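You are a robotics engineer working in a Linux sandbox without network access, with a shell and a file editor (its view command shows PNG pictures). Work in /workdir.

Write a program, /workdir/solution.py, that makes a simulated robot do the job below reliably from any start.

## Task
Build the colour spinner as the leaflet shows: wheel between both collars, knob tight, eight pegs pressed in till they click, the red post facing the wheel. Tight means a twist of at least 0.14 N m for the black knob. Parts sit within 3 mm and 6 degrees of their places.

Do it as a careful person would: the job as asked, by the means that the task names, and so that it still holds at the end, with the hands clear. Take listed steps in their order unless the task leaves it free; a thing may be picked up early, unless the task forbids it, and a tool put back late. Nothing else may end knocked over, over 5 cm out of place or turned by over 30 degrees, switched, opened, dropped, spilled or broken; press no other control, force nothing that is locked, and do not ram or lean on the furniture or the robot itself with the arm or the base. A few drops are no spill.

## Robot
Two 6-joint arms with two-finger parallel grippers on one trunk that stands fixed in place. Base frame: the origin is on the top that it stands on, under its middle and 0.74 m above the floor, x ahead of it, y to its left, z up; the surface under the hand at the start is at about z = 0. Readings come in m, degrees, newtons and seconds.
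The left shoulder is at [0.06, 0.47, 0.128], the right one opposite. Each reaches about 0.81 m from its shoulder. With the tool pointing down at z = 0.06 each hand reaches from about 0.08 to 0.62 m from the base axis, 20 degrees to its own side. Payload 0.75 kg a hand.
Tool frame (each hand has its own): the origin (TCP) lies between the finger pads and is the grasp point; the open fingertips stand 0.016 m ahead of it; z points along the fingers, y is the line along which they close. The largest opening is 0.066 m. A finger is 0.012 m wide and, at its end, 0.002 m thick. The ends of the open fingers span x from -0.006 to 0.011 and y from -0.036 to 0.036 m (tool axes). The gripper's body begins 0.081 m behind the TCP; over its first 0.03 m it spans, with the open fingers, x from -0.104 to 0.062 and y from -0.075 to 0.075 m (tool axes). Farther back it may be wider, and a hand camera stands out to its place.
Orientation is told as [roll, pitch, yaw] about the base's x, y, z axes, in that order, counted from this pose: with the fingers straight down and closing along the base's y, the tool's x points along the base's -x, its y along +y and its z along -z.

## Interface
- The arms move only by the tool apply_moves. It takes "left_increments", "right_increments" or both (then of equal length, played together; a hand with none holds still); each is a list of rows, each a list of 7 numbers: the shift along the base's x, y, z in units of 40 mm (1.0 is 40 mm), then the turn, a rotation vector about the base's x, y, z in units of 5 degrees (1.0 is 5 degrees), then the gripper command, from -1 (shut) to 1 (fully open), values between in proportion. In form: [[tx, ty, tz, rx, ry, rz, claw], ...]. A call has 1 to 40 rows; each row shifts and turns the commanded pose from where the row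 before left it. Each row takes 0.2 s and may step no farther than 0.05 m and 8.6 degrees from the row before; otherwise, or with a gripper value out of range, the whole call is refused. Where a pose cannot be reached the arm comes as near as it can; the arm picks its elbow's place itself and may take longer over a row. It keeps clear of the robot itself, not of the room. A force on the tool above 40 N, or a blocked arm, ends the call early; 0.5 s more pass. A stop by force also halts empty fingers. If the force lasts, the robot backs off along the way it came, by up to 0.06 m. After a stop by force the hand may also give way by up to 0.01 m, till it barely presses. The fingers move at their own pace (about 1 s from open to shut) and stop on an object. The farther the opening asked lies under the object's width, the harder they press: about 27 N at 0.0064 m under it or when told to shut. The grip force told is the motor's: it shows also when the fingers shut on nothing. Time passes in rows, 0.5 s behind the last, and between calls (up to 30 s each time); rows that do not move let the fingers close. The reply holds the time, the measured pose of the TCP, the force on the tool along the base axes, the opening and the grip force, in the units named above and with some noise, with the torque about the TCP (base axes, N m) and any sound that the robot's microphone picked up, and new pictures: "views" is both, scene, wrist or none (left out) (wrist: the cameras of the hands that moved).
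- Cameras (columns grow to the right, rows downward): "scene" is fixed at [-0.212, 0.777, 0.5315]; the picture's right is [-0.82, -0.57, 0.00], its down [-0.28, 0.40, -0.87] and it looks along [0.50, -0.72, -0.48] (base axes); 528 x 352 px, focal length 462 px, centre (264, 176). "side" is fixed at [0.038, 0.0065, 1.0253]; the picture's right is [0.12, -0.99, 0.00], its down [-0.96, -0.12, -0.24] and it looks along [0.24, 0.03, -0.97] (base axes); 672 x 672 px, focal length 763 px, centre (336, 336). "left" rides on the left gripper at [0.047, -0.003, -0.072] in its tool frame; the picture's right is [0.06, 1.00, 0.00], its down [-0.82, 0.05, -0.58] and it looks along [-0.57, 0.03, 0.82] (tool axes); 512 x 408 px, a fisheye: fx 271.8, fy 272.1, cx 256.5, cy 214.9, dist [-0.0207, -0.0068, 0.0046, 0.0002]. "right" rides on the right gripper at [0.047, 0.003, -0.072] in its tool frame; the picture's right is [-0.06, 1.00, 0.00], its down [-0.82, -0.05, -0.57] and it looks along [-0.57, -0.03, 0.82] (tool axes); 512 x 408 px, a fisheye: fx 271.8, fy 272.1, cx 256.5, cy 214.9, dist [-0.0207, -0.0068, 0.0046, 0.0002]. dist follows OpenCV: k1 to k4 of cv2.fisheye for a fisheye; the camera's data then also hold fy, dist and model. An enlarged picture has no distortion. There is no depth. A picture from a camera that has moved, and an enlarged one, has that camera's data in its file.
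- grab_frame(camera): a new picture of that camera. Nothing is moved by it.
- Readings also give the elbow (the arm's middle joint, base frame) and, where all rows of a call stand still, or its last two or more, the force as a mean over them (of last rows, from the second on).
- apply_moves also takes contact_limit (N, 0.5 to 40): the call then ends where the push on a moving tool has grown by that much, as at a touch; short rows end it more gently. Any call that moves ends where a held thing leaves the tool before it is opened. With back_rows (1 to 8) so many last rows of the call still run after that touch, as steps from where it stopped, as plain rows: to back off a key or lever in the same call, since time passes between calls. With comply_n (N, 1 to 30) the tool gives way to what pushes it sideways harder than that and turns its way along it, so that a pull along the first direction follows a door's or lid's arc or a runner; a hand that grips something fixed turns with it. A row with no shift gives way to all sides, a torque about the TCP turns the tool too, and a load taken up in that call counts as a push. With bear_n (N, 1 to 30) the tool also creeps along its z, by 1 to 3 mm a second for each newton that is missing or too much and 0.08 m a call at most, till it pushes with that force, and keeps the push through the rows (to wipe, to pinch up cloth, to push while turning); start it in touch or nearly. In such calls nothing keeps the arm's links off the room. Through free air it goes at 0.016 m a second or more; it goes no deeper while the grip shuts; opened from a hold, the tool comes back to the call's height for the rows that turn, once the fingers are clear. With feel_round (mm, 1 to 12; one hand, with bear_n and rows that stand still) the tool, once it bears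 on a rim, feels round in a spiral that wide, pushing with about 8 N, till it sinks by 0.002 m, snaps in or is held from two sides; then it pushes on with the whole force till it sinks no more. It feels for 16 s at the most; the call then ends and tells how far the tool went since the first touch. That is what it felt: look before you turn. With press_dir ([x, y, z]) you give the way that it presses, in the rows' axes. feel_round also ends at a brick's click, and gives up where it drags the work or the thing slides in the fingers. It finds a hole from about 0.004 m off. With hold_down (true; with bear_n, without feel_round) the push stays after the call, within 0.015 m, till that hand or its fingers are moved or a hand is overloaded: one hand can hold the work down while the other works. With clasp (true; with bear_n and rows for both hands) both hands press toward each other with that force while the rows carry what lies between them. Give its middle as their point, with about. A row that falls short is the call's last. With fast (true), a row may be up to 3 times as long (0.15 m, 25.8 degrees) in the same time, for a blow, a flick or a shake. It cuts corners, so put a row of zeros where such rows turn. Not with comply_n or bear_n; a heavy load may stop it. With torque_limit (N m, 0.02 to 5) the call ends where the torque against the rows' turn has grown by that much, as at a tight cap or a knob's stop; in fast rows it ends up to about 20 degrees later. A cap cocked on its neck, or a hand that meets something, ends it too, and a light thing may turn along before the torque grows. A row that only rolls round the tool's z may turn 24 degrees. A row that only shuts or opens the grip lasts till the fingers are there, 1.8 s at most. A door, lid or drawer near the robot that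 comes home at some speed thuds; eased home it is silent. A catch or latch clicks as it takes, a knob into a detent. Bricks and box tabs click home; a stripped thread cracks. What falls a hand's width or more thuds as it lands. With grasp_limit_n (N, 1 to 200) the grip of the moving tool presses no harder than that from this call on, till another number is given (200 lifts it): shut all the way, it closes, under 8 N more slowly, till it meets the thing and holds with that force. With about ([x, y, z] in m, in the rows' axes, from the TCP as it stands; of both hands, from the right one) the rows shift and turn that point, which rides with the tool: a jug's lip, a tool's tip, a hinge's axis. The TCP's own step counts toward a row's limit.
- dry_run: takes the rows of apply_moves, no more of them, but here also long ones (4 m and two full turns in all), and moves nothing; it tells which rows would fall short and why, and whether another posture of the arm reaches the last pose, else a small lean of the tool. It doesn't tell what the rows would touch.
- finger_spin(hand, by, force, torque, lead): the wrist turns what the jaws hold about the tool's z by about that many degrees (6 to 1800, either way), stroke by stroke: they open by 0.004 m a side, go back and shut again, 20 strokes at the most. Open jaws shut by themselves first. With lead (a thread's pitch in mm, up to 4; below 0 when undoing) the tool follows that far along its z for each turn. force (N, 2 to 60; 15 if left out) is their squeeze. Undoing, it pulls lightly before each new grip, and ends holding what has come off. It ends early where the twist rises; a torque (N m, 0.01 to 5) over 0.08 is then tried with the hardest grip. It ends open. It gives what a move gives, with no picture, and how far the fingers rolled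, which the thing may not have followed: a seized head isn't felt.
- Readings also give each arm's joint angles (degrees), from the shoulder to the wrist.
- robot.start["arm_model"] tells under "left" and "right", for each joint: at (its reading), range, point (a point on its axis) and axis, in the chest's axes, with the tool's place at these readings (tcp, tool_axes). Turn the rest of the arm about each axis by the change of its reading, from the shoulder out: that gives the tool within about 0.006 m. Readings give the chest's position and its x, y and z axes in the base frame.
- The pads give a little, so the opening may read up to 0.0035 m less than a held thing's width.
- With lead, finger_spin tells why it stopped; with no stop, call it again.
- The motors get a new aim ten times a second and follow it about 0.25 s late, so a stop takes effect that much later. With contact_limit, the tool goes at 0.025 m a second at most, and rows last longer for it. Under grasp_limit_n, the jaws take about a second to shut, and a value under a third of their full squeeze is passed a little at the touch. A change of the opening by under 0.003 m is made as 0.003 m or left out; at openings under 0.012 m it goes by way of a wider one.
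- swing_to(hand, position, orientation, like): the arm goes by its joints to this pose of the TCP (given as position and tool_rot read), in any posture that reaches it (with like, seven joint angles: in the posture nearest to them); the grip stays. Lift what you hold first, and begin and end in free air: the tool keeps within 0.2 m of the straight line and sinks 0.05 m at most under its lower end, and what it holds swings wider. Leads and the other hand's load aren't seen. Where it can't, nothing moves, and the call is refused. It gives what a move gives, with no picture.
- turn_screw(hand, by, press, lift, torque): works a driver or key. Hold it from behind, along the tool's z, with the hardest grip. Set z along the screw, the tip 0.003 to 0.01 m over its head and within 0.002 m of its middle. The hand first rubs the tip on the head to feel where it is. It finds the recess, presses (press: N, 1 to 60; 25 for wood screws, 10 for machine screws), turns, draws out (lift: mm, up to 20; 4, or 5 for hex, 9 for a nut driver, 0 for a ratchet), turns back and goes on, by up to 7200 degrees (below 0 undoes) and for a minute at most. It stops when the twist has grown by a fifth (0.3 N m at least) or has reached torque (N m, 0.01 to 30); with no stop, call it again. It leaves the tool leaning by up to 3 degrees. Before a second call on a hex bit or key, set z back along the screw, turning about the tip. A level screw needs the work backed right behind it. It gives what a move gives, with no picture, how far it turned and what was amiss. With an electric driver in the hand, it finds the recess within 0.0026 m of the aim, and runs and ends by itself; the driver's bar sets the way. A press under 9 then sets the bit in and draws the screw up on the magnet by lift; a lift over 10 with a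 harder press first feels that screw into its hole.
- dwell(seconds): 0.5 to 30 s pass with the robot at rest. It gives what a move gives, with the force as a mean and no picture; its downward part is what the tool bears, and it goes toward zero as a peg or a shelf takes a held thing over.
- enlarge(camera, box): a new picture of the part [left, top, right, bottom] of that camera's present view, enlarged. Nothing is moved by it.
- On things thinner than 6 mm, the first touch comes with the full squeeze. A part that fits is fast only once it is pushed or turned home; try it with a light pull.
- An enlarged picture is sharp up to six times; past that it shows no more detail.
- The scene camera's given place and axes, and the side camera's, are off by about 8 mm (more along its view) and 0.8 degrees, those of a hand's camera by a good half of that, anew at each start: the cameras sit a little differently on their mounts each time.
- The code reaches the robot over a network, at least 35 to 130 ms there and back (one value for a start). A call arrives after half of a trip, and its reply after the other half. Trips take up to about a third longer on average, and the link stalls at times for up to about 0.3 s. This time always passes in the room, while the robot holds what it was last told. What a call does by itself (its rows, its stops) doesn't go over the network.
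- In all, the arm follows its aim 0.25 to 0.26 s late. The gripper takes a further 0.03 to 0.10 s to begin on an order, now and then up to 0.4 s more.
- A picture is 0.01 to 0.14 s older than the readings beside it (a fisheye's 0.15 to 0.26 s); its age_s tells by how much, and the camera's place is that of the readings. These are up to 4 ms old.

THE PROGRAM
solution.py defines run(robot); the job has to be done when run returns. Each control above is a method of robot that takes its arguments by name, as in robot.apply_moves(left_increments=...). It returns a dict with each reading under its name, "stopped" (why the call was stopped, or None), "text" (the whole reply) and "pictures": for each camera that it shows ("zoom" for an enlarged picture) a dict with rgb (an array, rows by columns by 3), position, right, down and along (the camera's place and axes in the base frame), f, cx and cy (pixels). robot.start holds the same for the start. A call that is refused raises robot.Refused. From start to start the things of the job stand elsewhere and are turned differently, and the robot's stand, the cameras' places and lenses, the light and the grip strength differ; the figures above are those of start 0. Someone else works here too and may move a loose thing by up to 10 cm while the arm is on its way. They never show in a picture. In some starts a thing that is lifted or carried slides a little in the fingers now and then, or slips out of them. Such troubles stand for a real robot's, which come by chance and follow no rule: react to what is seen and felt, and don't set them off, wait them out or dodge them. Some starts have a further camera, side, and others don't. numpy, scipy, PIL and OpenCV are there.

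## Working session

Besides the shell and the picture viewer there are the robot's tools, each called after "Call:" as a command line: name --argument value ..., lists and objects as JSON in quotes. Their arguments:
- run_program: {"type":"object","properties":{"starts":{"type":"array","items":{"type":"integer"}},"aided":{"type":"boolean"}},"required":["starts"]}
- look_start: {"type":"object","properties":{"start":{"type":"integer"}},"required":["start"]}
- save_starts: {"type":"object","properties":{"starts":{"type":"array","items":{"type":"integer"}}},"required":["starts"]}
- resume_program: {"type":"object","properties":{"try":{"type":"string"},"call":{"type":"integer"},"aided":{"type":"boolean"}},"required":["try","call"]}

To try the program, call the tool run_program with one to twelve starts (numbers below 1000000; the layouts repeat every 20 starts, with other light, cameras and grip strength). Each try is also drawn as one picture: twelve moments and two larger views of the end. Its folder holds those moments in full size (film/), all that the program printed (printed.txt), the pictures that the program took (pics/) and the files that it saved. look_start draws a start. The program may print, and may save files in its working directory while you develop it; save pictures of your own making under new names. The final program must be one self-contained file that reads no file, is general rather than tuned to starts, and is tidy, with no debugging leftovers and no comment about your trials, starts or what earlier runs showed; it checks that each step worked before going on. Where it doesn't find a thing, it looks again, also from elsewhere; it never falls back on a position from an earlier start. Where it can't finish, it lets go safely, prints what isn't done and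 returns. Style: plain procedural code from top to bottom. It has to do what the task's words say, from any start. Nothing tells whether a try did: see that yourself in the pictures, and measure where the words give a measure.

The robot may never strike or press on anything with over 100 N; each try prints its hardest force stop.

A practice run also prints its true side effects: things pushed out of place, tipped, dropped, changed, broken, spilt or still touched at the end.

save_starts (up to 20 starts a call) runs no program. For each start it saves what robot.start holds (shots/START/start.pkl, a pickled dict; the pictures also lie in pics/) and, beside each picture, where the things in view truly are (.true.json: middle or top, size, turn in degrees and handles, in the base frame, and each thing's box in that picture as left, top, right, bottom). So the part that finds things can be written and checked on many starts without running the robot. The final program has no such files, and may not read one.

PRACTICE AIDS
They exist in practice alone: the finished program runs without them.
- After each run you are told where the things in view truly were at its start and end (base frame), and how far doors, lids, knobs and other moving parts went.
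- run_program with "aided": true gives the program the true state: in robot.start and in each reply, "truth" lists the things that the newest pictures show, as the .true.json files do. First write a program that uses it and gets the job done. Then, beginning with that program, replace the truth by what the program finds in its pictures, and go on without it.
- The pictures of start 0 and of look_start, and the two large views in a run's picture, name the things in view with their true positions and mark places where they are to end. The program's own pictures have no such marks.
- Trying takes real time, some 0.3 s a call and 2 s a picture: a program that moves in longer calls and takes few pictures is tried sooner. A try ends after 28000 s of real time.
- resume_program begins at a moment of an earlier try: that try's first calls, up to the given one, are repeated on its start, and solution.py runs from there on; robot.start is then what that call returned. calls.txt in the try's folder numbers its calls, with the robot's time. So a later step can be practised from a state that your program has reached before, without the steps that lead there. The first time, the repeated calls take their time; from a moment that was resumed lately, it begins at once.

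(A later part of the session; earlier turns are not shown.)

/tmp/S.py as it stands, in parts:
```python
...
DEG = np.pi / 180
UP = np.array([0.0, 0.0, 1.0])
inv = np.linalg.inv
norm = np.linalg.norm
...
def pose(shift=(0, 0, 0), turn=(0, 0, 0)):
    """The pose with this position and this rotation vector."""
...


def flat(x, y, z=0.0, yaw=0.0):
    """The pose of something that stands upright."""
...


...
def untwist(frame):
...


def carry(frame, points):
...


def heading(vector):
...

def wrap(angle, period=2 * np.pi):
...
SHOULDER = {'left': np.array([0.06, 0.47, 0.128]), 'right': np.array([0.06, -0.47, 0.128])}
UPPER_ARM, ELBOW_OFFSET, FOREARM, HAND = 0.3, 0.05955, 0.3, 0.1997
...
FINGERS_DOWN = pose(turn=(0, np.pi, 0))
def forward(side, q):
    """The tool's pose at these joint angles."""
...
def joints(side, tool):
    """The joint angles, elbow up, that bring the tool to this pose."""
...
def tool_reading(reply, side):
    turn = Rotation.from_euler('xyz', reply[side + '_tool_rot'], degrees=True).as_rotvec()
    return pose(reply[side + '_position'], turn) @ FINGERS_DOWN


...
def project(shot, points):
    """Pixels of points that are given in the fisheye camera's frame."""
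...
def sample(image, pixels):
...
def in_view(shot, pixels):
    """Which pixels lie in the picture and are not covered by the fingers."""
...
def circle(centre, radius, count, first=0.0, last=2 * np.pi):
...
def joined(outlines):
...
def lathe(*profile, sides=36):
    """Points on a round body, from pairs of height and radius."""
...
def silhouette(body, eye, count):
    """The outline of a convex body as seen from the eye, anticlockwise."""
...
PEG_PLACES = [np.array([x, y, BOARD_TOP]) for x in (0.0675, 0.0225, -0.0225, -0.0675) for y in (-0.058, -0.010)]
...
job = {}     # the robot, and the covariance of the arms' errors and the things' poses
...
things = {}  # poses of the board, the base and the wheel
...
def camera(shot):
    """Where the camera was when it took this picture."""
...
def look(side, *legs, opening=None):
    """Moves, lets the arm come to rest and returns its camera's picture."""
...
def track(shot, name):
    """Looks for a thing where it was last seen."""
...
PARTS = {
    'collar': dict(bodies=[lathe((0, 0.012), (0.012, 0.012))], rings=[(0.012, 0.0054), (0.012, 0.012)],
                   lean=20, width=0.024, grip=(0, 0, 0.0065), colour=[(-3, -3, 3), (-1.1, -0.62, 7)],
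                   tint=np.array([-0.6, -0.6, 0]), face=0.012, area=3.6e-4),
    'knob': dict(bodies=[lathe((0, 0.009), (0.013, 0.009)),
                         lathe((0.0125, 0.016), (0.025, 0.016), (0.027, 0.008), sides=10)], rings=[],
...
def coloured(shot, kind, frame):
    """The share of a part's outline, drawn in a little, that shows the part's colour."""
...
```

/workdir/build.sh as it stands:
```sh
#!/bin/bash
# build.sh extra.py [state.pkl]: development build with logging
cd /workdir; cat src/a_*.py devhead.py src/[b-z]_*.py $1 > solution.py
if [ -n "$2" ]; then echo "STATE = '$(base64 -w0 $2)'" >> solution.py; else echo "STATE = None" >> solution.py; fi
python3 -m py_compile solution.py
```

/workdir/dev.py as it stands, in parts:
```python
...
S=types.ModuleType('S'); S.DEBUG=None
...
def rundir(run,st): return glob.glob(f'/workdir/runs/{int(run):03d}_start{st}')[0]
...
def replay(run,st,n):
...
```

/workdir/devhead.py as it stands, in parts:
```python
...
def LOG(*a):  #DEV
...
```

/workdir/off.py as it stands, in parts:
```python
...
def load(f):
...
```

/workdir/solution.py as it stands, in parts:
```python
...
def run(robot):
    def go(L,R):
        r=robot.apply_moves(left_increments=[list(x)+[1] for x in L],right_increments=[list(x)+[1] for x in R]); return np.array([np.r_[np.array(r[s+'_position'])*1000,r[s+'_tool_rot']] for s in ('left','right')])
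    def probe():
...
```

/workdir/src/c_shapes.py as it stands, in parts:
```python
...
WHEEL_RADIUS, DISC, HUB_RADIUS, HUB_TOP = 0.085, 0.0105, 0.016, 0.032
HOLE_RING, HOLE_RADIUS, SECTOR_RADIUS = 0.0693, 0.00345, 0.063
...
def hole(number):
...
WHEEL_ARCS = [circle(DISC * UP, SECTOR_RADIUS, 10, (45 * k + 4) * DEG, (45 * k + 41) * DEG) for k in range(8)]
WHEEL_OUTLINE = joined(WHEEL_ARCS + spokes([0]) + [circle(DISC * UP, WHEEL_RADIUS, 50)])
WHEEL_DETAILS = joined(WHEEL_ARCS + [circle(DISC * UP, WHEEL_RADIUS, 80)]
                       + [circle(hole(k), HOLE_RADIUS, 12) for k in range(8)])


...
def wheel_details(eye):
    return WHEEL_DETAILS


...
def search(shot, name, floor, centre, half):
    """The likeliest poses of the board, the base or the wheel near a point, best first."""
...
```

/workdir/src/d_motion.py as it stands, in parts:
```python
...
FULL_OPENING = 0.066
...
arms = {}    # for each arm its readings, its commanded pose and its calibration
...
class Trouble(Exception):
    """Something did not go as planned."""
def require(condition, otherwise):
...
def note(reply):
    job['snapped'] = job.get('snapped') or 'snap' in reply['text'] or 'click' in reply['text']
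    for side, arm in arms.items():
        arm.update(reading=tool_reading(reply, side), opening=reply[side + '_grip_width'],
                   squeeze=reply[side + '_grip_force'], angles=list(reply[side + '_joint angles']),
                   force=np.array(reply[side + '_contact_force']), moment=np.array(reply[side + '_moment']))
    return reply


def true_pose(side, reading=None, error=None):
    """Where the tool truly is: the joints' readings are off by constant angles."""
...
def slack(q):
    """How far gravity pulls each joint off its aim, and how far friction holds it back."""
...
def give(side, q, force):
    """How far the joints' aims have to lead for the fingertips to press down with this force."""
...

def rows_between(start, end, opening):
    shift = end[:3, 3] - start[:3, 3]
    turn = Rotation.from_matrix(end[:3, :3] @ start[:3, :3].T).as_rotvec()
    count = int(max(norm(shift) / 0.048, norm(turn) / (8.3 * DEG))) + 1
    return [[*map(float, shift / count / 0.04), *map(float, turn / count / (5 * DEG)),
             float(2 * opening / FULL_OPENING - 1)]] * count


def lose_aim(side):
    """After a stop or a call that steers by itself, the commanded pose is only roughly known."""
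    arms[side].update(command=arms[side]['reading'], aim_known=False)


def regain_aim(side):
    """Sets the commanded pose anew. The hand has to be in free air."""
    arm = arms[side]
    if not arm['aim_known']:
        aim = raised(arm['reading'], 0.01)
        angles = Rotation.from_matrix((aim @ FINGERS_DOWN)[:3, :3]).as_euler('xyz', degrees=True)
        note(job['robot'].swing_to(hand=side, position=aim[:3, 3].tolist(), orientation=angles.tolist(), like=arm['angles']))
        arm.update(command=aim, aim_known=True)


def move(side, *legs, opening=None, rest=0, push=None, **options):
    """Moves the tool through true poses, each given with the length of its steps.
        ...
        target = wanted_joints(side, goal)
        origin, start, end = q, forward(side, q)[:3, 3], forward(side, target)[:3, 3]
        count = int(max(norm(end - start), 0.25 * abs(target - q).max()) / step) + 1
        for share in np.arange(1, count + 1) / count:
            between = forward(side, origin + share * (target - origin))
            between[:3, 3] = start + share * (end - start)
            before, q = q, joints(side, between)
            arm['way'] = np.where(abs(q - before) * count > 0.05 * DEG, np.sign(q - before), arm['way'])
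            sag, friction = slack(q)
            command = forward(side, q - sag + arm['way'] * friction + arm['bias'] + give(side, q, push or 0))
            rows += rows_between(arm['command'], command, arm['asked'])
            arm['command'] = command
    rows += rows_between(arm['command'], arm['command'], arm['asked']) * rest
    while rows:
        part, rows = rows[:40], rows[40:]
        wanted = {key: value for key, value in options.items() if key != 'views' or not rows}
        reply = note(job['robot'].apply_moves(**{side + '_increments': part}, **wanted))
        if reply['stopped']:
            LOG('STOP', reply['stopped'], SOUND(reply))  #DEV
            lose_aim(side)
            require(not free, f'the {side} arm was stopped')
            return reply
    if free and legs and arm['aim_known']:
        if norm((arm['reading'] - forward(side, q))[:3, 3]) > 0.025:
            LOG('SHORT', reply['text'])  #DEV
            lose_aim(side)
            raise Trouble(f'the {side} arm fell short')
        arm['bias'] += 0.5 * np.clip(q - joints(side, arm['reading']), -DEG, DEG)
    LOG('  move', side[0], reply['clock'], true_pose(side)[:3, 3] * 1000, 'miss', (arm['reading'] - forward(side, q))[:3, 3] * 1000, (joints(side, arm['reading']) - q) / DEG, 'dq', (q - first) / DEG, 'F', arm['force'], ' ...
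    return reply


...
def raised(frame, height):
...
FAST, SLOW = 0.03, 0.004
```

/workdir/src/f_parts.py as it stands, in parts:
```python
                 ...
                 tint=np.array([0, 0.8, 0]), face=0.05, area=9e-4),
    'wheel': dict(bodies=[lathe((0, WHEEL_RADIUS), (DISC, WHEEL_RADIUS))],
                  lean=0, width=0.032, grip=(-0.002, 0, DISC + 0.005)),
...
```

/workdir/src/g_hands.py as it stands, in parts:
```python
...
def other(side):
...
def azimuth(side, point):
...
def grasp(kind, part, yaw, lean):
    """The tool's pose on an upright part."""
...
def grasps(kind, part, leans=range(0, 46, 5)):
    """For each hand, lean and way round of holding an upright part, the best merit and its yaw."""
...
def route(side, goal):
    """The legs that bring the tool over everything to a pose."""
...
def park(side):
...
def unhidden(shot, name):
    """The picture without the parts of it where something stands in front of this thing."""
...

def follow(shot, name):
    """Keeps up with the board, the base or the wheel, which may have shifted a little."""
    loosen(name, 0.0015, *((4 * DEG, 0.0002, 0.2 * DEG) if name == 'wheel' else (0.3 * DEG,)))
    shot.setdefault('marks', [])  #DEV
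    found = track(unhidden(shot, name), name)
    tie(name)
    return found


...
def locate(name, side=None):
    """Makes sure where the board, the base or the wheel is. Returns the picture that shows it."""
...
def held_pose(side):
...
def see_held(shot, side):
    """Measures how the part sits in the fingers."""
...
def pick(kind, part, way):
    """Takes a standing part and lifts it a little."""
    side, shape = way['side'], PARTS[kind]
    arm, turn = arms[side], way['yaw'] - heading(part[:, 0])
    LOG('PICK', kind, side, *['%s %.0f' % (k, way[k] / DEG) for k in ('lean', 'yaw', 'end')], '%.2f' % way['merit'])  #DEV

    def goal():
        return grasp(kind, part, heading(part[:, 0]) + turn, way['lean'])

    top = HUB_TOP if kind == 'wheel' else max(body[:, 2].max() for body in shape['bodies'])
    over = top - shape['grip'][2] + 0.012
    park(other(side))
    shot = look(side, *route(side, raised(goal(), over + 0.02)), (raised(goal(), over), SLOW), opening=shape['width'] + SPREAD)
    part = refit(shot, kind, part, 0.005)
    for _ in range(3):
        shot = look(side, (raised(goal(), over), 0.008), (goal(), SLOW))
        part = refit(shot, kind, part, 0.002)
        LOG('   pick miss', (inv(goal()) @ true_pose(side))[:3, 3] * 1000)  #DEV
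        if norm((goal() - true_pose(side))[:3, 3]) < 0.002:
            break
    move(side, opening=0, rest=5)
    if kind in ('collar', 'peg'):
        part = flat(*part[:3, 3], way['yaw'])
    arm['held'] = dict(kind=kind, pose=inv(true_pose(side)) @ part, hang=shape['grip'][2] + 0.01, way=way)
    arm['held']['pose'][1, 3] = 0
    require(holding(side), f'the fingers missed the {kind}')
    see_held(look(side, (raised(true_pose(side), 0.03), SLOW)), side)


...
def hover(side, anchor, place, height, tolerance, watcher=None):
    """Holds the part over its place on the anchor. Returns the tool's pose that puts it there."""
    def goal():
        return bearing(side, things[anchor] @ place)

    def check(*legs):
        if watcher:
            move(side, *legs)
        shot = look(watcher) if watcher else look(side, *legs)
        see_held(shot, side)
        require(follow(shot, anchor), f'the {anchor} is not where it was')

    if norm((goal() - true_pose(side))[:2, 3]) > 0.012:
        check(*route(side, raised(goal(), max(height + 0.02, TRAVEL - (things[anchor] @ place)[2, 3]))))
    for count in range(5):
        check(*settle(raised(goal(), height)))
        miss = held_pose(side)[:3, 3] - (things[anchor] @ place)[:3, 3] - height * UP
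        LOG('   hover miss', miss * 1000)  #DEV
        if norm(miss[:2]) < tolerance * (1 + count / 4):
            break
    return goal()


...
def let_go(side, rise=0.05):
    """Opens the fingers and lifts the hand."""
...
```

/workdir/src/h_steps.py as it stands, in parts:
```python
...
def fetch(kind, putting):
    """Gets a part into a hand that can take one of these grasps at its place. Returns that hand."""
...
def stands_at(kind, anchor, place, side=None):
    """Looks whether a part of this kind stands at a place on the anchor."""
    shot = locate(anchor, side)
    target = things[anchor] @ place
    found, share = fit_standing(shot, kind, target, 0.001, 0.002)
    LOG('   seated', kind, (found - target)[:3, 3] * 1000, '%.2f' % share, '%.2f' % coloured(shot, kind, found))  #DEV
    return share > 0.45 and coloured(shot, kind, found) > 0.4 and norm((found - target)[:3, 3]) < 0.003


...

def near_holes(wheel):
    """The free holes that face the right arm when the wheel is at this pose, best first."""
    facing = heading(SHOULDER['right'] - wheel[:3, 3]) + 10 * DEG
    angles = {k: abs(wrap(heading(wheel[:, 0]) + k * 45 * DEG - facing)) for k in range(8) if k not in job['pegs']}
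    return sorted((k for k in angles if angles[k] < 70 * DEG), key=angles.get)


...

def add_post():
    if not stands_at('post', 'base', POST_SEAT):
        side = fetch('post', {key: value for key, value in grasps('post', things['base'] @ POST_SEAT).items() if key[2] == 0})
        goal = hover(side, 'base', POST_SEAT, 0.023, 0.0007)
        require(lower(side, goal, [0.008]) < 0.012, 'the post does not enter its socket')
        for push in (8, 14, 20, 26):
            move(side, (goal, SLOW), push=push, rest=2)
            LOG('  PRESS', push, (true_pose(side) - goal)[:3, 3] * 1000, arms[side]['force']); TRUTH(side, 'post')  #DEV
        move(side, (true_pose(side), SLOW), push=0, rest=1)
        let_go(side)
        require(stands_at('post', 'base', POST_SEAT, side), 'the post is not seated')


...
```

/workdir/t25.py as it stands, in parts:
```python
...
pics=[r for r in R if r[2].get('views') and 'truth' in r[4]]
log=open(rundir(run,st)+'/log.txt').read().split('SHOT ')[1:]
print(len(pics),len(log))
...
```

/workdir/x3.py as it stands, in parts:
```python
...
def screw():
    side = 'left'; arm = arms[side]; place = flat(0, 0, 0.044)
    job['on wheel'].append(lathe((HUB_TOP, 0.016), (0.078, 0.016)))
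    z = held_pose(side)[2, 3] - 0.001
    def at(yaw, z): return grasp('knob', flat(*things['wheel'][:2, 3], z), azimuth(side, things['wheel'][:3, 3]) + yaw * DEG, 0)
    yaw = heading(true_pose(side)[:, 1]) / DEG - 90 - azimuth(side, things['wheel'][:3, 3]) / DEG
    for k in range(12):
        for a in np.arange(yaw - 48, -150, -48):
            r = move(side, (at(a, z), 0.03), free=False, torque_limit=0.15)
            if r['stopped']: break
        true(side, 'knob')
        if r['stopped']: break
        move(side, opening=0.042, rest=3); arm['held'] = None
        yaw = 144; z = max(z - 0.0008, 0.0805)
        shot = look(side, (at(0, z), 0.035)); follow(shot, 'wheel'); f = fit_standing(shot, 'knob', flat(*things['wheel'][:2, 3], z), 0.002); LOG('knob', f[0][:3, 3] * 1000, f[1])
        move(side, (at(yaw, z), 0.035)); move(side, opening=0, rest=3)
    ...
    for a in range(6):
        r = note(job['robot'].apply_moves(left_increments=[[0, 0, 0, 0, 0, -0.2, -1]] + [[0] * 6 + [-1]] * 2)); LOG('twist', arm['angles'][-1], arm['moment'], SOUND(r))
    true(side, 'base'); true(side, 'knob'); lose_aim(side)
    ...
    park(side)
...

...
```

Call:
run_program --starts '[0]' --aided true

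```text
start 0: the program ran to its end; ended at 150 s after 22 calls; force stops 0; side effects: none; picture: runs/022_start0/film.png
truly, at the start (base frame, m): spindle base middle [0.295, 0.139, 0.046], turned -93.0 degrees; brass collar middle [0.34, -0.103, 0.02], turned -90.0 degrees; colour wheel middle [0.321, 0.407, 0.022], turned -99.0 degrees; brass collar middle [0.34, -0.157, 0.02], turned -90.0 degrees; red marker post middle [0.358, -0.046, 0.045], turned -180.0 degrees; black knob middle [0.352, -0.219, 0.028], turned -45.0 degrees; white peg middle [0.28, -0.065, 0.02], turned -90.0 degrees; white peg middle [0.28, -0.11, 0.02], turned -90.0 degrees; white peg middle [0.28, -0.155, 0.02], turned -90.0 degrees; white peg middle [0.28, -0.2, 0.02], turned -90.0 degrees; white peg middle [0.232, -0.065, 0.02], turned -90.0 degrees; white peg middle [0.232, -0.11, 0.02], turned -90.0 degrees; white peg middle [0.232, -0.155, 0.02], turned -90.0 degrees; white peg middle [0.232, -0.2, 0.02], turned -90.0 degrees; peg board middle [0.29, -0.133, 0.007], turned -90.0 degrees; colour spinner leaflet middle [0.586, 0.203, 0.133], turned -84.0 degrees
truly, at the end (base frame, m): spindle base middle [0.295, 0.139, 0.046], turned -93.0 degrees; brass collar middle [0.34, -0.103, 0.02], turned -90.0 degrees; colour wheel middle [0.321, 0.407, 0.022], turned -99.0 degrees; brass collar middle [0.34, -0.157, 0.02], turned -90.0 degrees; red marker post middle [0.358, -0.046, 0.045], turned -180.0 degrees; black knob middle [0.352, -0.219, 0.028], turned -45.0 degrees; white peg middle [0.28, -0.065, 0.02], turned -90.0 degrees; white peg middle [0.28, -0.11, 0.02], turned -90.0 degrees; white peg middle [0.28, -0.155, 0.02], turned -90.0 degrees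; white peg middle [0.28, -0.2, 0.02], turned -90.0 degrees; white peg middle [0.232, -0.065, 0.02], turned -90.0 degrees; white peg middle [0.232, -0.11, 0.02], turned -90.0 degrees; white peg middle [0.232, -0.155, 0.02], turned -90.0 degrees; white peg middle [0.232, -0.2, 0.02], turned -90.0 degrees; peg board middle [0.29, -0.133, 0.007], turned -90.0 degrees; colour spinner leaflet middle [0.586, 0.203, 0.133], turned -84.0 degrees
[ 0.04  0.08 -0.12  0.    0.    0.  ] [-0.006  0.114 -0.086 -0.001  0.     0.   ]
[-0.04 -0.08  0.12  0.    0.    0.  ] [ 0.009 -0.106  0.099  0.     0.001  0.   ]
[-0.16  0.24  0.28  0.    0.    0.  ] [-0.197  0.194  0.321 -0.001 -0.001  0.001]
[ 0.16 -0.24 -0.28  0.    0.    0.  ] [ 0.186 -0.205 -0.301  0.001  0.001  0.   ]
[0.    0.    0.    0.02  0.03  0.065] [ 0.006 -0.006 -0.008  0.025  0.028  0.071]
[ 0.     0.     0.    -0.045 -0.08  -0.125] [ 0.01   0.006 -0.003 -0.03  -0.086 -0.114]
[0 0 0 0 0 0] [-0.004  0.006 -0.002  0.     0.     0.   ]
[0 0 0 0 0 0] [ 0.001 -0.002  0.006  0.    -0.001 -0.001]
```

```bash
cd /workdir; python3 - <<'E'
import re
def sub(f,a,b,n=1):
    s=open(f).read(); assert s.count(a)>=1,(f,a); open(f,'w').write(s.replace(a,b) if n==0 else s.replace(a,b,n))
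sub('src/c_shapes.py','''WHEEL_DETAILS = joined(WHEEL_ARCS + [circle(DISC * UP, WHEEL_RADIUS, 80)]
                       + [circle(hole(k), HOLE_RADIUS, 12) for k in range(8)])
''','''WHEEL_DETAILS = joined(WHEEL_ARCS + [circle(hole(k), HOLE_RADIUS, 16) for k in range(8)])
WHEEL_DISC = lathe((0, WHEEL_RADIUS), (DISC, WHEEL_RADIUS), sides=72)
''')
sub('src/c_shapes.py','''    return WHEEL_DETAILS
''','''    return joined([WHEEL_DETAILS, silhouette(WHEEL_DISC, eye, 80)])
''')
sub('src/f_parts.py',"bodies=[lathe((0, WHEEL_RADIUS), (DISC, WHEEL_RADIUS))]","bodies=[WHEEL_DISC]")
sub('src/g_hands.py','''def follow(shot, name):''','''def align_holes(shot):
    """Turns the wheel's pose so that its holes lie on the picture's dark spots."""
    turns = np.arange(-22, 22, 0.5) * DEG
    spots = np.vstack([circle(hole(k), 0.002, 8)[0] for k in range(8)])
    pixels = np.array([project(shot, carry(inv(camera(shot)) @ things['wheel'] @ flat(0, 0, 0, turn), spots)) for turn in turns])
    brightness, visible = sample(shot['tints'], pixels)[..., 2], in_view(shot, pixels)
    if visible.any():
        dark = visible & (brightness < np.median(brightness[visible]) - 1)
        counts = np.convolve(dark.sum(1), np.array([1, 2, 3, 4, 3, 2, 1]) / 16, 'same')
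        LOG('   align', '%.1f %.1f' % (turns[np.argmax(counts)] / DEG, counts.max()), np.sort(counts[abs(turns - turns[np.argmax(counts)]) > 5 * DEG])[-1:])  #DEV
        if counts.max() > 3:
            things['wheel'] = things['wheel'] @ flat(0, 0, 0, turns[np.argmax(counts)])


def follow(shot, name):''')
sub('src/g_hands.py','''    found = track(unhidden(shot, name), name)
''','''    shot = unhidden(shot, name)
    if name == 'wheel' and job['mounted']:
        align_holes(shot)
    found = track(shot, name)
''')
E
cat > t27.py <<'E'
from dev import *
import re
run,st=sys.argv[1:3]
log=open(rundir(run,st)+'/log.txt').read().split('SHOT ')[1:]
for l in log:
    n=int(l.split()[0])
    w=re.search(r'(see|lost) wheel (\S+) (\S+)',l)
    if not w or (n>60 and n%4 and w[1]=='see'): continue
    sh=replay(run,st,n); out=[]; S.LOG=lambda *a: out.append(' '.join(map(str,a)))
    if 'wheel' not in S.things: continue
    if 'held' in l and 'held wheel' not in l: S.see_held(sh,sh['side'])
    S.follow(sh,'wheel')
    print(n,w[0][:22],'|',' '.join(o for o in out if 'held' not in o)[:125])
E
python3 t27.py 20 0
```

```text
fingers left [-1.69  0.42 -1.39] 0.9583333333333334
5 see wheel 1.00 192 | see wheel 1.00 215 [-4.92  2.24 -1.25] [ 1.83 -0.16 -0.55] at [321.28 408.13   5.83] -10.8 err [ 0.4  -0.18 -0.24 -1.88  0.38
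6 see wheel 1.00 167 | see wheel 1.00 184 [-2.4   0.18  0.11] [0.29 0.46 0.19] at [320.41 406.8    5.89] -9.4 err [ 0.44 -0.22 -0.19 -1.9   0.23 -4.
21 see wheel 1.00 193 | see wheel 1.00 218 [ 0.04 -0.48  0.2 ] [ 0.02 -0.02  0.01] at [322.15 406.68   5.69] -8.1 err [ 0.97 -0.09 -0.21 -2.08  0.06 
22 see wheel 0.98 176 | see wheel 1.00 202 [-0.14  0.48  0.55] [ 0.04 -0.21  0.04] at [322.41 407.17   6.05] -8.1 err [ 0.97 -0.03 -0.3  -2.07  0.11 
23 see wheel 0.89 134 | see wheel 0.93 155 [ 0.06 -0.09  0.38] [ 0.06 -0.15  0.04] at [322.64 407.07   6.23] -8.1 err [ 0.97  0.01 -0.35 -2.06  0.14 
28 see wheel 1.00 182 | see wheel 1.00 205 [-0.34  0.94 -0.49] [ 0.03  0.03 -0.  ] at [298.9  155.59  35.58] -46.7 err [ 0.89 -0.01 -0.34 -2.11  0.11
29 see wheel 0.99 221 |    align 0.5 25.0 [0.] see wheel 0.98 247 [0.21 0.04 0.6 ] [ 0.05  0.21 -0.3 ] at [299.06 155.48  35.84] -46.5 err [ 1.95  0.
34 see wheel 0.99 147 |    align 0.0 29.1 [0.19] see wheel 0.99 158 [ 0.28 -0.31  0.04] [-0.03  0.04  0.05] at [298.89 155.18  35.83] -46.5 err [ 1.9
35 see wheel 0.96 149 |    align 0.0 28.5 [0.12] see wheel 0.96 160 [0.11 0.03 0.22] [-0.03  0.06 -0.06] at [299.01 155.16  35.91] -46.6 err [ 1.97  
36 see wheel 0.97 152 |    align 0.0 29.1 [0.12] see wheel 0.98 163 [-0.12 -0.16  0.14] [-0.01  0.04  0.04] at [298.84 155.17  35.95] -46.5 err [ 1.9
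37 see wheel 1.00 223 |    align 0.0 26.6 [0.] see wheel 0.98 249 [ 0.24 -0.19  0.01] [-0.01  0.01  0.  ] at [298.91 154.9   35.93] -46.5 err [ 1.97 
38 see wheel 1.00 190 |    align 0.0 25.5 [0.12] see wheel 1.00 214 [-0.53  0.58 -0.22] [ 0.06 -0.03 -0.21] at [298.86 155.57  35.81] -46.7 err [ 0.8
43 see wheel 0.97 154 |    align 0.5 31.1 [0.25] see wheel 0.97 178 [ 0.37 -0.29  0.28] [-0.06  0.05 -0.24] at [299.03 155.43  35.9 ] -46.4 err [ 1.9
44 see wheel 0.79 77 |    align -0.5 15.4 [0.44] see wheel 0.96 116 [-0.38  0.36  0.29] [0.08 0.02 0.31] at [299.09 156.05  36.  ] -46.6 err [ 1.97 
45 see wheel 0.95 183 |    align -2.5 32.0 [8.] see wheel 0.96 206 [ 0.6  -0.23 -0.19] [ 0.02 -0.05  0.37] at [299.37 155.75  35.81] -48.7 err [ 0.95
46 see wheel 0.85 129 |    align -0.5 26.5 [8.12] see wheel 0.89 154 [-0.39  0.47  0.02] [ 0.03 -0.03  0.54] at [299.5  156.28  35.81] -48.7 err [ 0.
47 see wheel 0.61 57 |    align -0.5 15.3 [8.] see wheel 0.70 74 [-0.22  0.1  -0.02] [ 0.03 -0.04  0.55] at [299.44 156.5   35.8 ] -48.6 err [ 0.94 
49 see wheel 1.00 154 |    align 0.0 31.6 [0.19] see wheel 1.00 177 [ 0.18 -0.37  0.08] [-0.02 -0.04 -0.07] at [299.12 156.25  35.84] -48.6 err [ 0.9
50 see wheel 1.00 150 |    align 0.0 32.1 [0.25] see wheel 1.00 169 [0.26 0.1  0.05] [-0.04 -0.04 -0.05] at [299.37 156.13  35.83] -48.7 err [ 0.94  
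51 see wheel 1.00 187 |    align 0.0 25.5 [0.19] see wheel 1.00 211 [-0.36 -0.56 -0.22] [-0.01 -0.01  0.11] at [298.76 156.02  35.71] -48.6 err [ 0.9
52 see wheel 1.00 223 |    align 0.0 24.3 [0.] see wheel 0.98 248 [ 0.01 -0.05  0.08] [-0.01  0.07  0.21] at [298.72 155.99  35.75] -48.4 err [ 1.96 
57 see wheel 0.99 173 |    align 0.0 31.9 [0.31] see wheel 0.99 201 [-0.07  0.07  0.66] [ 0.02  0.1  -0.07] at [298.52 155.76  36.09] -48.4 err [ 1.9
58 see wheel 0.89 76 |    align 0.5 11.7 [0.31] see wheel 0.93 99 [-0.13  0.47  0.3 ] [-0.04  0.23 -0.41] at [298.78 156.31  36.16] -48.3 err [ 1.98
59 see wheel 0.92 80 |    align 0.0 11.9 [0.19] see wheel 0.94 102 [ 0.1  -0.19  0.24] [-0.02  0.13  0.  ] at [298.68 156.47  36.19] -48.3 err [ 1.9
60 see wheel 0.92 84 |    align 3.0 14.9 [1.] see wheel 0.90 103 [-0.02  0.17  0.18] [-0.01  0.   -0.36] at [298.73 157.    36.19] -45.7 err [ 1.98 
64 see wheel 0.85 76 |    align 0.0 15.0 [0.25] see wheel 0.93 105 [ 0.26 -0.24  0.04] [ 0.   -0.05 -0.03] at [298.8  156.86  36.06] -43.8 err [ 1.9
68 see wheel 0.94 88 |    align 0.0 15.1 [0.25] see wheel 0.93 109 [ 0.25 -0.04  0.12] [ 0.04 -0.09  0.06] at [298.65 156.81  36.1 ] -40.9 err [ 1.9
72 see wheel 0.99 200 |    align -1.5 18.8 [0.38] see wheel 0.97 223 [ 1.36 -0.38 -0.01] [ 0.04 -0.22 -0.77] at [299.5  156.1   36.08] -40.6 err [ 1.
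80 see wheel 0.77 55 |    align 0.5 6.5 [0.38] see wheel 0.94 83 [-0.  -0.3  0.2] [ 0.   -0.01 -0.37] at [299.26 156.13  36.17] -44.2 err [ 1.98  0.
84 see wheel 0.82 60 |    align 0.0 7.8 [0.25] see wheel 0.98 91 [-0.02 -0.5   0.19] [-0.06 -0.05  0.05] at [299.11 155.68  36.11] -38.1 err [ 1.98 
88 see wheel 0.81 43 |    align 0.5 4.8 [0.] see wheel 0.93 66 [ 0.03 -0.15  0.3 ] [ 0.02 -0.   -0.38] at [299.31 156.62  36.03] -32.7 err [ 1.98  0
92 see wheel 0.79 37 |    align 0.0 4.6 [0.25] see wheel 0.94 60 [-0.34  0.45  0.23] [-0.04  0.02  0.02] at [299.15 156.52  35.98] -30.5 err [ 1.98 
100 see wheel 0.77 66 |    align 2.5 3.4 [0.] see wheel 0.98 98 [-0.32  0.15  0.37] [ 0.07  0.04 -1.  ] at [299.12 155.82  36.37] -26.1 err [ 1.98  0
108 see wheel 0.99 144 |    align 0.0 24.4 [0.25] see wheel 0.97 161 [ 0.26 -0.03  0.27] [ 0.1  -0.04  0.01] at [298.61 156.22  36.17] 100.8 err [ 2.0
112 see wheel 0.77 75 |    align 0.5 20.5 [0.25] see wheel 0.95 111 [-0.06 -0.25  0.2 ] [ 0.02  0.02 -0.04] at [298.44 156.69  36.24] 101.4 err [ 2.0
116 see wheel 0.81 78 |    align -0.5 20.5 [0.62] see wheel 0.91 107 [-0.02 -0.09  0.13] [ 0.02 -0.    0.37] at [298.19 156.29  36.29] 101.9 err [ 2.
120 see wheel 0.75 73 |    align 0.0 20.1 [0.31] see wheel 0.92 107 [-0.23 -0.19  0.14] [-0.01  0.08 -0.12] at [298.28 156.21  36.21] 102.0 err [ 2.0
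124 see wheel 0.94 131 |    align 0.0 25.6 [0.19] see wheel 0.95 154 [-0.12 -0.01  0.08] [0.08 0.1  0.02] at [298.78 156.39  36.22] 107.3 err [ 2.01  
128 see wheel 0.78 56 |    align 2.0 14.4 [0.88] see wheel 0.99 92 [-0.77  0.34  0.03] [0.05 0.03 0.19] at [298.65 155.58  36.22] 109.4 err [ 2.01  0
132 lost wheel 0.5 24 |    align 3.0 6.9 [0.56] see wheel 0.93 55 [ 0.25 -0.09  0.13] [ 0.07 -0.   -0.1 ] at [299.   156.37  36.07] 112.3 err [ 2.01 
135 lost wheel 0.658536585 |    align 0.0 4.3 [0.12] see wheel 0.97 57 [-0.01  0.1   0.09] [0.03 0.01 0.05] at [298.84 156.32  36.16] 112.3 err [ 2.01  0.
136 see wheel 1.00 151 |    align 0.0 22.7 [0.] see wheel 0.96 163 [-0.26 -0.06 -0.13] [ 0.    0.03 -0.06] at [299.09 156.15  36.02] 112.2 err [ 2.01 
138 lost wheel 0.696969696 |    align 2.0 0.9 [0.] see wheel 0.96 43 [ 0.13 -0.15  0.03] [ 0.01 -0.04  0.24] at [298.69 156.27  36.18] 112.5 err [ 2.01  0
140 see wheel 0.98 129 |    align 0.0 24.6 [0.31] see wheel 0.94 144 [ 0.41 -0.31  0.18] [ 0.03 -0.03 -0.05] at [298.9  156.33  36.2 ] 112.2 err [ 2.0
141 lost wheel 0.655172413 |    align 2.0 0.3 [0.] see wheel 0.93 41 [-0.19  0.06  0.03] [ 0.01 -0.01  0.22] at [298.92 156.19  36.17] 112.4 err [ 2.01  0
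```

```bash
cd /workdir; cat > ed.py <<'E'
def sub(f,a,b,n=1):
    f='/workdir/src/'+f; s=open(f).read(); assert s.count(a)>=1,(f,a); open(f,'w').write(s.replace(a,b) if n==0 else s.replace(a,b,n))
def between(f,a,b,new):
    f='/workdir/src/'+f; s=open(f).read(); i=s.index(a); j=s.index(b,i); open(f,'w').write(s[:i]+new+s[j:])
E
python3 - <<'E'
from ed import *
between('d_motion.py','def rows_between','def lose_aim','''def rows_to(side, goal):
    """Rows that take the commanded pose to a goal, in the whole steps that the robot counts in."""
    arm, rows = arms[side], []
    while not rows or count > 1:
        shift = goal[:3, 3] - arm['command'][:3, 3]
        turn = untwist(goal @ inv(arm['command']))[3:] / DEG
        count = int(max(norm(shift) / 0.048, norm(turn) / 8.3)) + 1
        shift, turn = np.round(shift / count, 4), np.round(turn / count, 2)
        place = arm['command'][:3, 3] + shift
        arm['command'] = pose(turn=turn * DEG) @ arm['command']
        arm['command'][:3, 3] = place
        rows.append([*(shift / 0.04).tolist(), *(turn / 5).tolist(), float(2 * arm['asked'] / FULL_OPENING - 1)])
    return rows


def keep_lead(side):
    """Takes the joints' present lead for granted, so that joints that need not move stay still."""
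    arm = arms[side]
    q = joints(side, arm['reading'])
    sag, friction = slack(q)
    arm['bias'] = joints(side, arm['command']) - q + sag - arm['way'] * friction


''')
sub('d_motion.py','''        aim = raised(arm['reading'], 0.01)
        angles = Rotation.from_matrix((aim @ FINGERS_DOWN)[:3, :3]).as_euler('xyz', degrees=True)
''','''        aim = raised(arm['reading'], 0.01)
        angles = Rotation.from_matrix((aim @ FINGERS_DOWN)[:3, :3]).as_euler('xyz', degrees=True).round(1)
''')
sub('d_motion.py','''            sag, friction = slack(q)
            command = forward(side, q - sag + arm['way'] * friction + arm['bias'] + give(side, q, push or 0))
            rows += rows_between(arm['command'], command, arm['asked'])
            arm['command'] = command
    rows += rows_between(arm['command'], arm['command'], arm['asked']) * rest
''','''            if push:
                arm['way'][1:3] = 1
            sag, friction = slack(q)
            rows += rows_to(side, forward(side, q - sag + arm['way'] * friction + arm['bias'] + give(side, q, push or 0)))
    rows += rows_to(side, arm['command']) * rest
''')
sub('d_motion.py','''        arm['bias'] += 0.5 * np.clip(q - joints(side, arm['reading']), -DEG, DEG)
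''','''        if legs[-1][1] < FAST:
            arm['bias'] += 0.5 * np.clip(q - joints(side, arm['reading']), -DEG, DEG)
''')
sub('g_hands.py','''    move(side, opening=0, rest=5)
''','''    move(side, opening=0, rest=5)
    job['loose'][kind] = [frame for frame in job['loose'].get(kind, []) if norm((frame - part)[:3, 3]) > 0.012]
''')
sub('g_hands.py','''    if norm((goal() - true_pose(side))[:2, 3]) > 0.012:
''','''    if not watcher:
        park(other(side))
    if norm((goal() - true_pose(side))[:2, 3]) > 0.012:
''')
sub('g_hands.py','''        miss = held_pose(side)[:3, 3] - (things[anchor] @ place)[:3, 3] - height * UP
        LOG('   hover miss', miss * 1000)  #DEV
        if norm(miss[:2]) < tolerance * (1 + count / 4):
''','''        miss = carry(flat(0, 0, 0, -arms[side]['held']['way']['end']), (held_pose(side) - things[anchor] @ place)[:3, 3])
        LOG('   hover miss', (miss - height * UP) * 1000)  #DEV
        if norm(miss[:2] * [0.5, 1]) < tolerance * (1 + count / 4):
''')
sub('h_steps.py',"coloured(shot, kind, found) > 0.4","coloured(shot, kind, found) > 0.25")
between('h_steps.py','def near_holes','def add_post','''def off_station(side, number):
    """How far the wheel has to turn anticlockwise to bring this hole nearest to an arm's shoulder."""
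    wheel = things['wheel']
    return wrap(heading(SHOULDER[side] - wheel[:3, 3]) - heading(wheel[:, 0]) - number * 45 * DEG)


def next_hole(side):
    return min((k for k in range(8) if k not in job['pegs']), key=lambda k: abs(off_station(side, k)))


def turn_wheel(side):
    """Turns the wheel on by one hole, with the nearest fitted peg between the open fingers."""
    number = min(job['pegs'], key=lambda k: abs(off_station(side, k)))
    turn = off_station(side, number - 1)
    options = grasps('peg', things['wheel'] @ flat(0, 0, 0, turn) @ flat(*hole(number)), range(15, 46, 5))
    lean = max((key for key in options if key[0] == side), key=lambda key: options[key][0] - key[1] / 300)[1] * DEG

    def at(share, height):
        peg = things['wheel'] @ flat(0, 0, 0, share * turn) @ flat(*hole(number) + height * UP)
        return grasp('peg', peg, azimuth(side, peg[:3, 3]), lean)

    LOG('TURN', side, turn / DEG, lean / DEG)  #DEV
    park(other(side))
    shot = look(side, *route(side, at(0, 0.04)), (at(0, 0.03), SLOW), opening=PARTS['peg']['width'] + 0.008)
    require(follow(shot, 'wheel'), 'the wheel is not where it was')
    move(side, *[(at(share, 0.004), 0.006) for share in np.linspace(0, 1.07, 7)], push=0, rest=2)
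    move(side, (at(1, 0.04), 0.008), push=0)
    things['wheel'] = things['wheel'] @ flat(0, 0, 0, turn)


def press_in(side, goal, short, sweep):
    """Sets the held peg's pin down a little short of its hole, draws it over the hole and presses.

    Returns whether the peg snapped in.
    """
    job['snapped'], start = False, true_pose(side)
    ahead = flat(0, 0, 0, arms[side]['held']['way']['end'])[:3, 0]
    landing = pose(ahead * (ahead @ (goal - start)[:3, 3] - short) + UP * (goal[2, 3] + 0.005 - start[2, 3])) @ start
    keep_lead(side)
    move(side, (landing, 0.003), push=0)
    LOG('  LAND', short * 1000, sweep * 1000, carry(flat(0, 0, 0, -heading(ahead)), (true_pose(side) - goal)[:3, 3]) * 1000, arms[side]['force'])  #DEV
    if sweep:
        wrist = pose((0, 0, -HAND))
        move(side, (raised(landing @ wrist @ pose(turn=(0, -sweep / HAND, 0)) @ inv(wrist), -0.003), 0.001), push=0)
        LOG('  SWEPT', carry(flat(0, 0, 0, -heading(ahead)), (true_pose(side) - goal)[:3, 3]) * 1000, arms[side]['force'])  #DEV
    seat = raised(true_pose(side), (goal - true_pose(side))[2, 3])
    for push in (4, 8, 12, 15, 18):
        move(side, (seat, SLOW), push=push, rest=1)
        LOG('  PRESS', push, carry(flat(0, 0, 0, -heading(ahead)), (true_pose(side) - goal)[:3, 3]) * 1000, arms[side]['force'], job['snapped'])  #DEV
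        if job['snapped'] or (push > 4 and (true_pose(side) - seat)[2, 3] > 0.0053):
            break
    move(side, (raised(true_pose(side), 0.001), SLOW), push=0, rest=1)
    return job['snapped']


def add_peg():
    side = 'right'
    for _ in range(8):
        locate('wheel', side)
        if abs(off_station(side, next_hole(side))) < 25 * DEG or arms[side]['held']:
            break
        turn_wheel(side)
    number = next_hole(side)
    place = flat(*hole(number))
    fetch('peg', {key: value for key, value in grasps('peg', things['wheel'] @ place).items() if key[0] == side})
    for count, short in enumerate((0.0006, 0.0016, -0.0004, 0.0006, 0.0026)):
        sweep = 0.005 * ((len(job['pegs']) + count) % 2)
        if press_in(side, hover(side, 'wheel', place, 0.018, 0.0006), 0.0024 if sweep else short, sweep):
            job['pegs'].append(number)
            LOG('SNAP', count, sweep); see_held(shot := look(side), side); follow(shot, 'wheel'); LOG('RESIDUAL', carry(flat(0, 0, 0, -arms[side]['held']['way']['end']), (held_pose(side) - things['wheel'] @ place)[:3, 3]) * 1000)  #DEV
            let_go(side)
            return
        move(side, (raised(true_pose(side), 0.015), SLOW), push=0)
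        regain_aim(side)
    raise Trouble('the peg does not snap in')


''')
E
cat > fake.py <<'E'
# kinematic stand-in for the robot, to catch plain programming errors
from dev import *
class Fake:
    class Refused(Exception): pass
    def __init__(s): s.n=0; s.start={}; s.rows=0
    def reply(s,text=''):
        r=dict(text=text,stopped=None,clock=s.rows*.2)
        for side,a in S.arms.items():
            q=joints(side,a['command']); sag,fr=slack(q); q=q+sag-a['way']*fr-a['bias']; T=forward(side,q)
            r.update({side+'_position':T[:3,3],side+'_tool_rot':Rotation.from_matrix((T@FINGERS_DOWN)[:3,:3]).as_euler('xyz',degrees=True),side+'_grip_width':max(a['asked'],s.width),side+'_grip_force':0,side+'_joint angles':q/DEG,side+'_contact_force':[0,0,0],side+'_moment':[0,0,0]})
        return r
    def apply_moves(s,**k):
        rows=np.array(k.get('left_increments') or k.get('right_increments')); assert len(rows)<=40 and norm(rows[:,:3],axis=1).max()<=1.25 and norm(rows[:,3:6],axis=1).max()<=1.72; s.rows+=len(rows)+2.5; s.n+=1
        return s.reply(s.text)
    def swing_to(s,**k): return s.reply()
    width=0.0115; text='snap'
def setup(run,st,call,quiet=True):
    j,a,t,n=pickle.load(open(f'{rundir(run,st)}/state{call:03d}.pkl','rb')); S.job.update(j,robot=Fake()); S.arms.update(a); S.things.update(t)
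    S.SOUND=lambda r:''; S.TRUTH=lambda *a:0; S.CHECK=print
    S.LOG=lambda *a: None if quiet and a[0].startswith('  move') else print(*a)
    S.look=lambda side,*legs,opening=None: (S.move(side,*legs,opening=opening,rest=3),{'side':side})[1]
    S.follow=lambda *a:True; S.see_held=lambda *a:None; S.refit=lambda shot,kind,part,d:part; S.count_sectors=lambda *a:0; S.unhidden=lambda s,n:s
    S.spot=lambda shot,kind,c,h: [S.things['board']@flat(*p) for p in PEG_PLACES] if kind=='peg' else []
E
cat > t28.py <<'E'
from fake import *
import time
setup(20,0,170); t=time.time()
for k in range(3): S.add_peg(); print('rows',S.job['robot'].rows*.2,S.job['robot'].n,time.time()-t)
E
python3 t28.py; ./build.sh ""
```

```text
PICK peg right lean 25 yaw 12 end 112 0.86
   pick miss [-0.02 -0.01  0.04]
   hover miss [-0.    0.03  0.01]
  LAND 0.6 0.0 [-0.58  0.03  4.97] [0 0 0]
  PRESS 4 [-4.85 -0.54 -8.27] [0 0 0] True
SNAP 0 0.0
RESIDUAL [-5.38 -0.55 -7.13]
rows 35.9 15 0.25733375549316406
TURN right 27.690843385688673 35.0
PICK peg right lean 20 yaw 27 end 69 0.92
   pick miss [ 0.04 -0.   -0.05]
   hover miss [-0.01 -0.   -0.02]
  LAND 2.4 5.0 [-2.35 -0.03  5.  ] [0 0 0]
  SWEPT [ 2.24 -0.03  3.78] [0 0 0]
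  PRESS 4 [-0.16 -0.63 -7.34] [0 0 0] True
SNAP 0 0.005
RESIDUAL [-0.01 -0.68 -6.22]
rows 79.80000000000001 34 0.6445333957672119
TURN right 44.99986072072917 25.0
PICK peg right lean 20 yaw 27 end 69 0.92
   pick miss [ 0.01 -0.05 -0.03]
   hover miss [ 0.03 -0.03 -0.03]
  LAND 0.6 0.0 [-0.59 -0.03  4.94] [0 0 0]
  PRESS 4 [-2.89 -0.65 -7.17] [0 0 0] True
SNAP 0 0.0
RESIDUAL [-3.21 -0.71 -6.01]
rows 120.80000000000001 52 1.024268388748169
```

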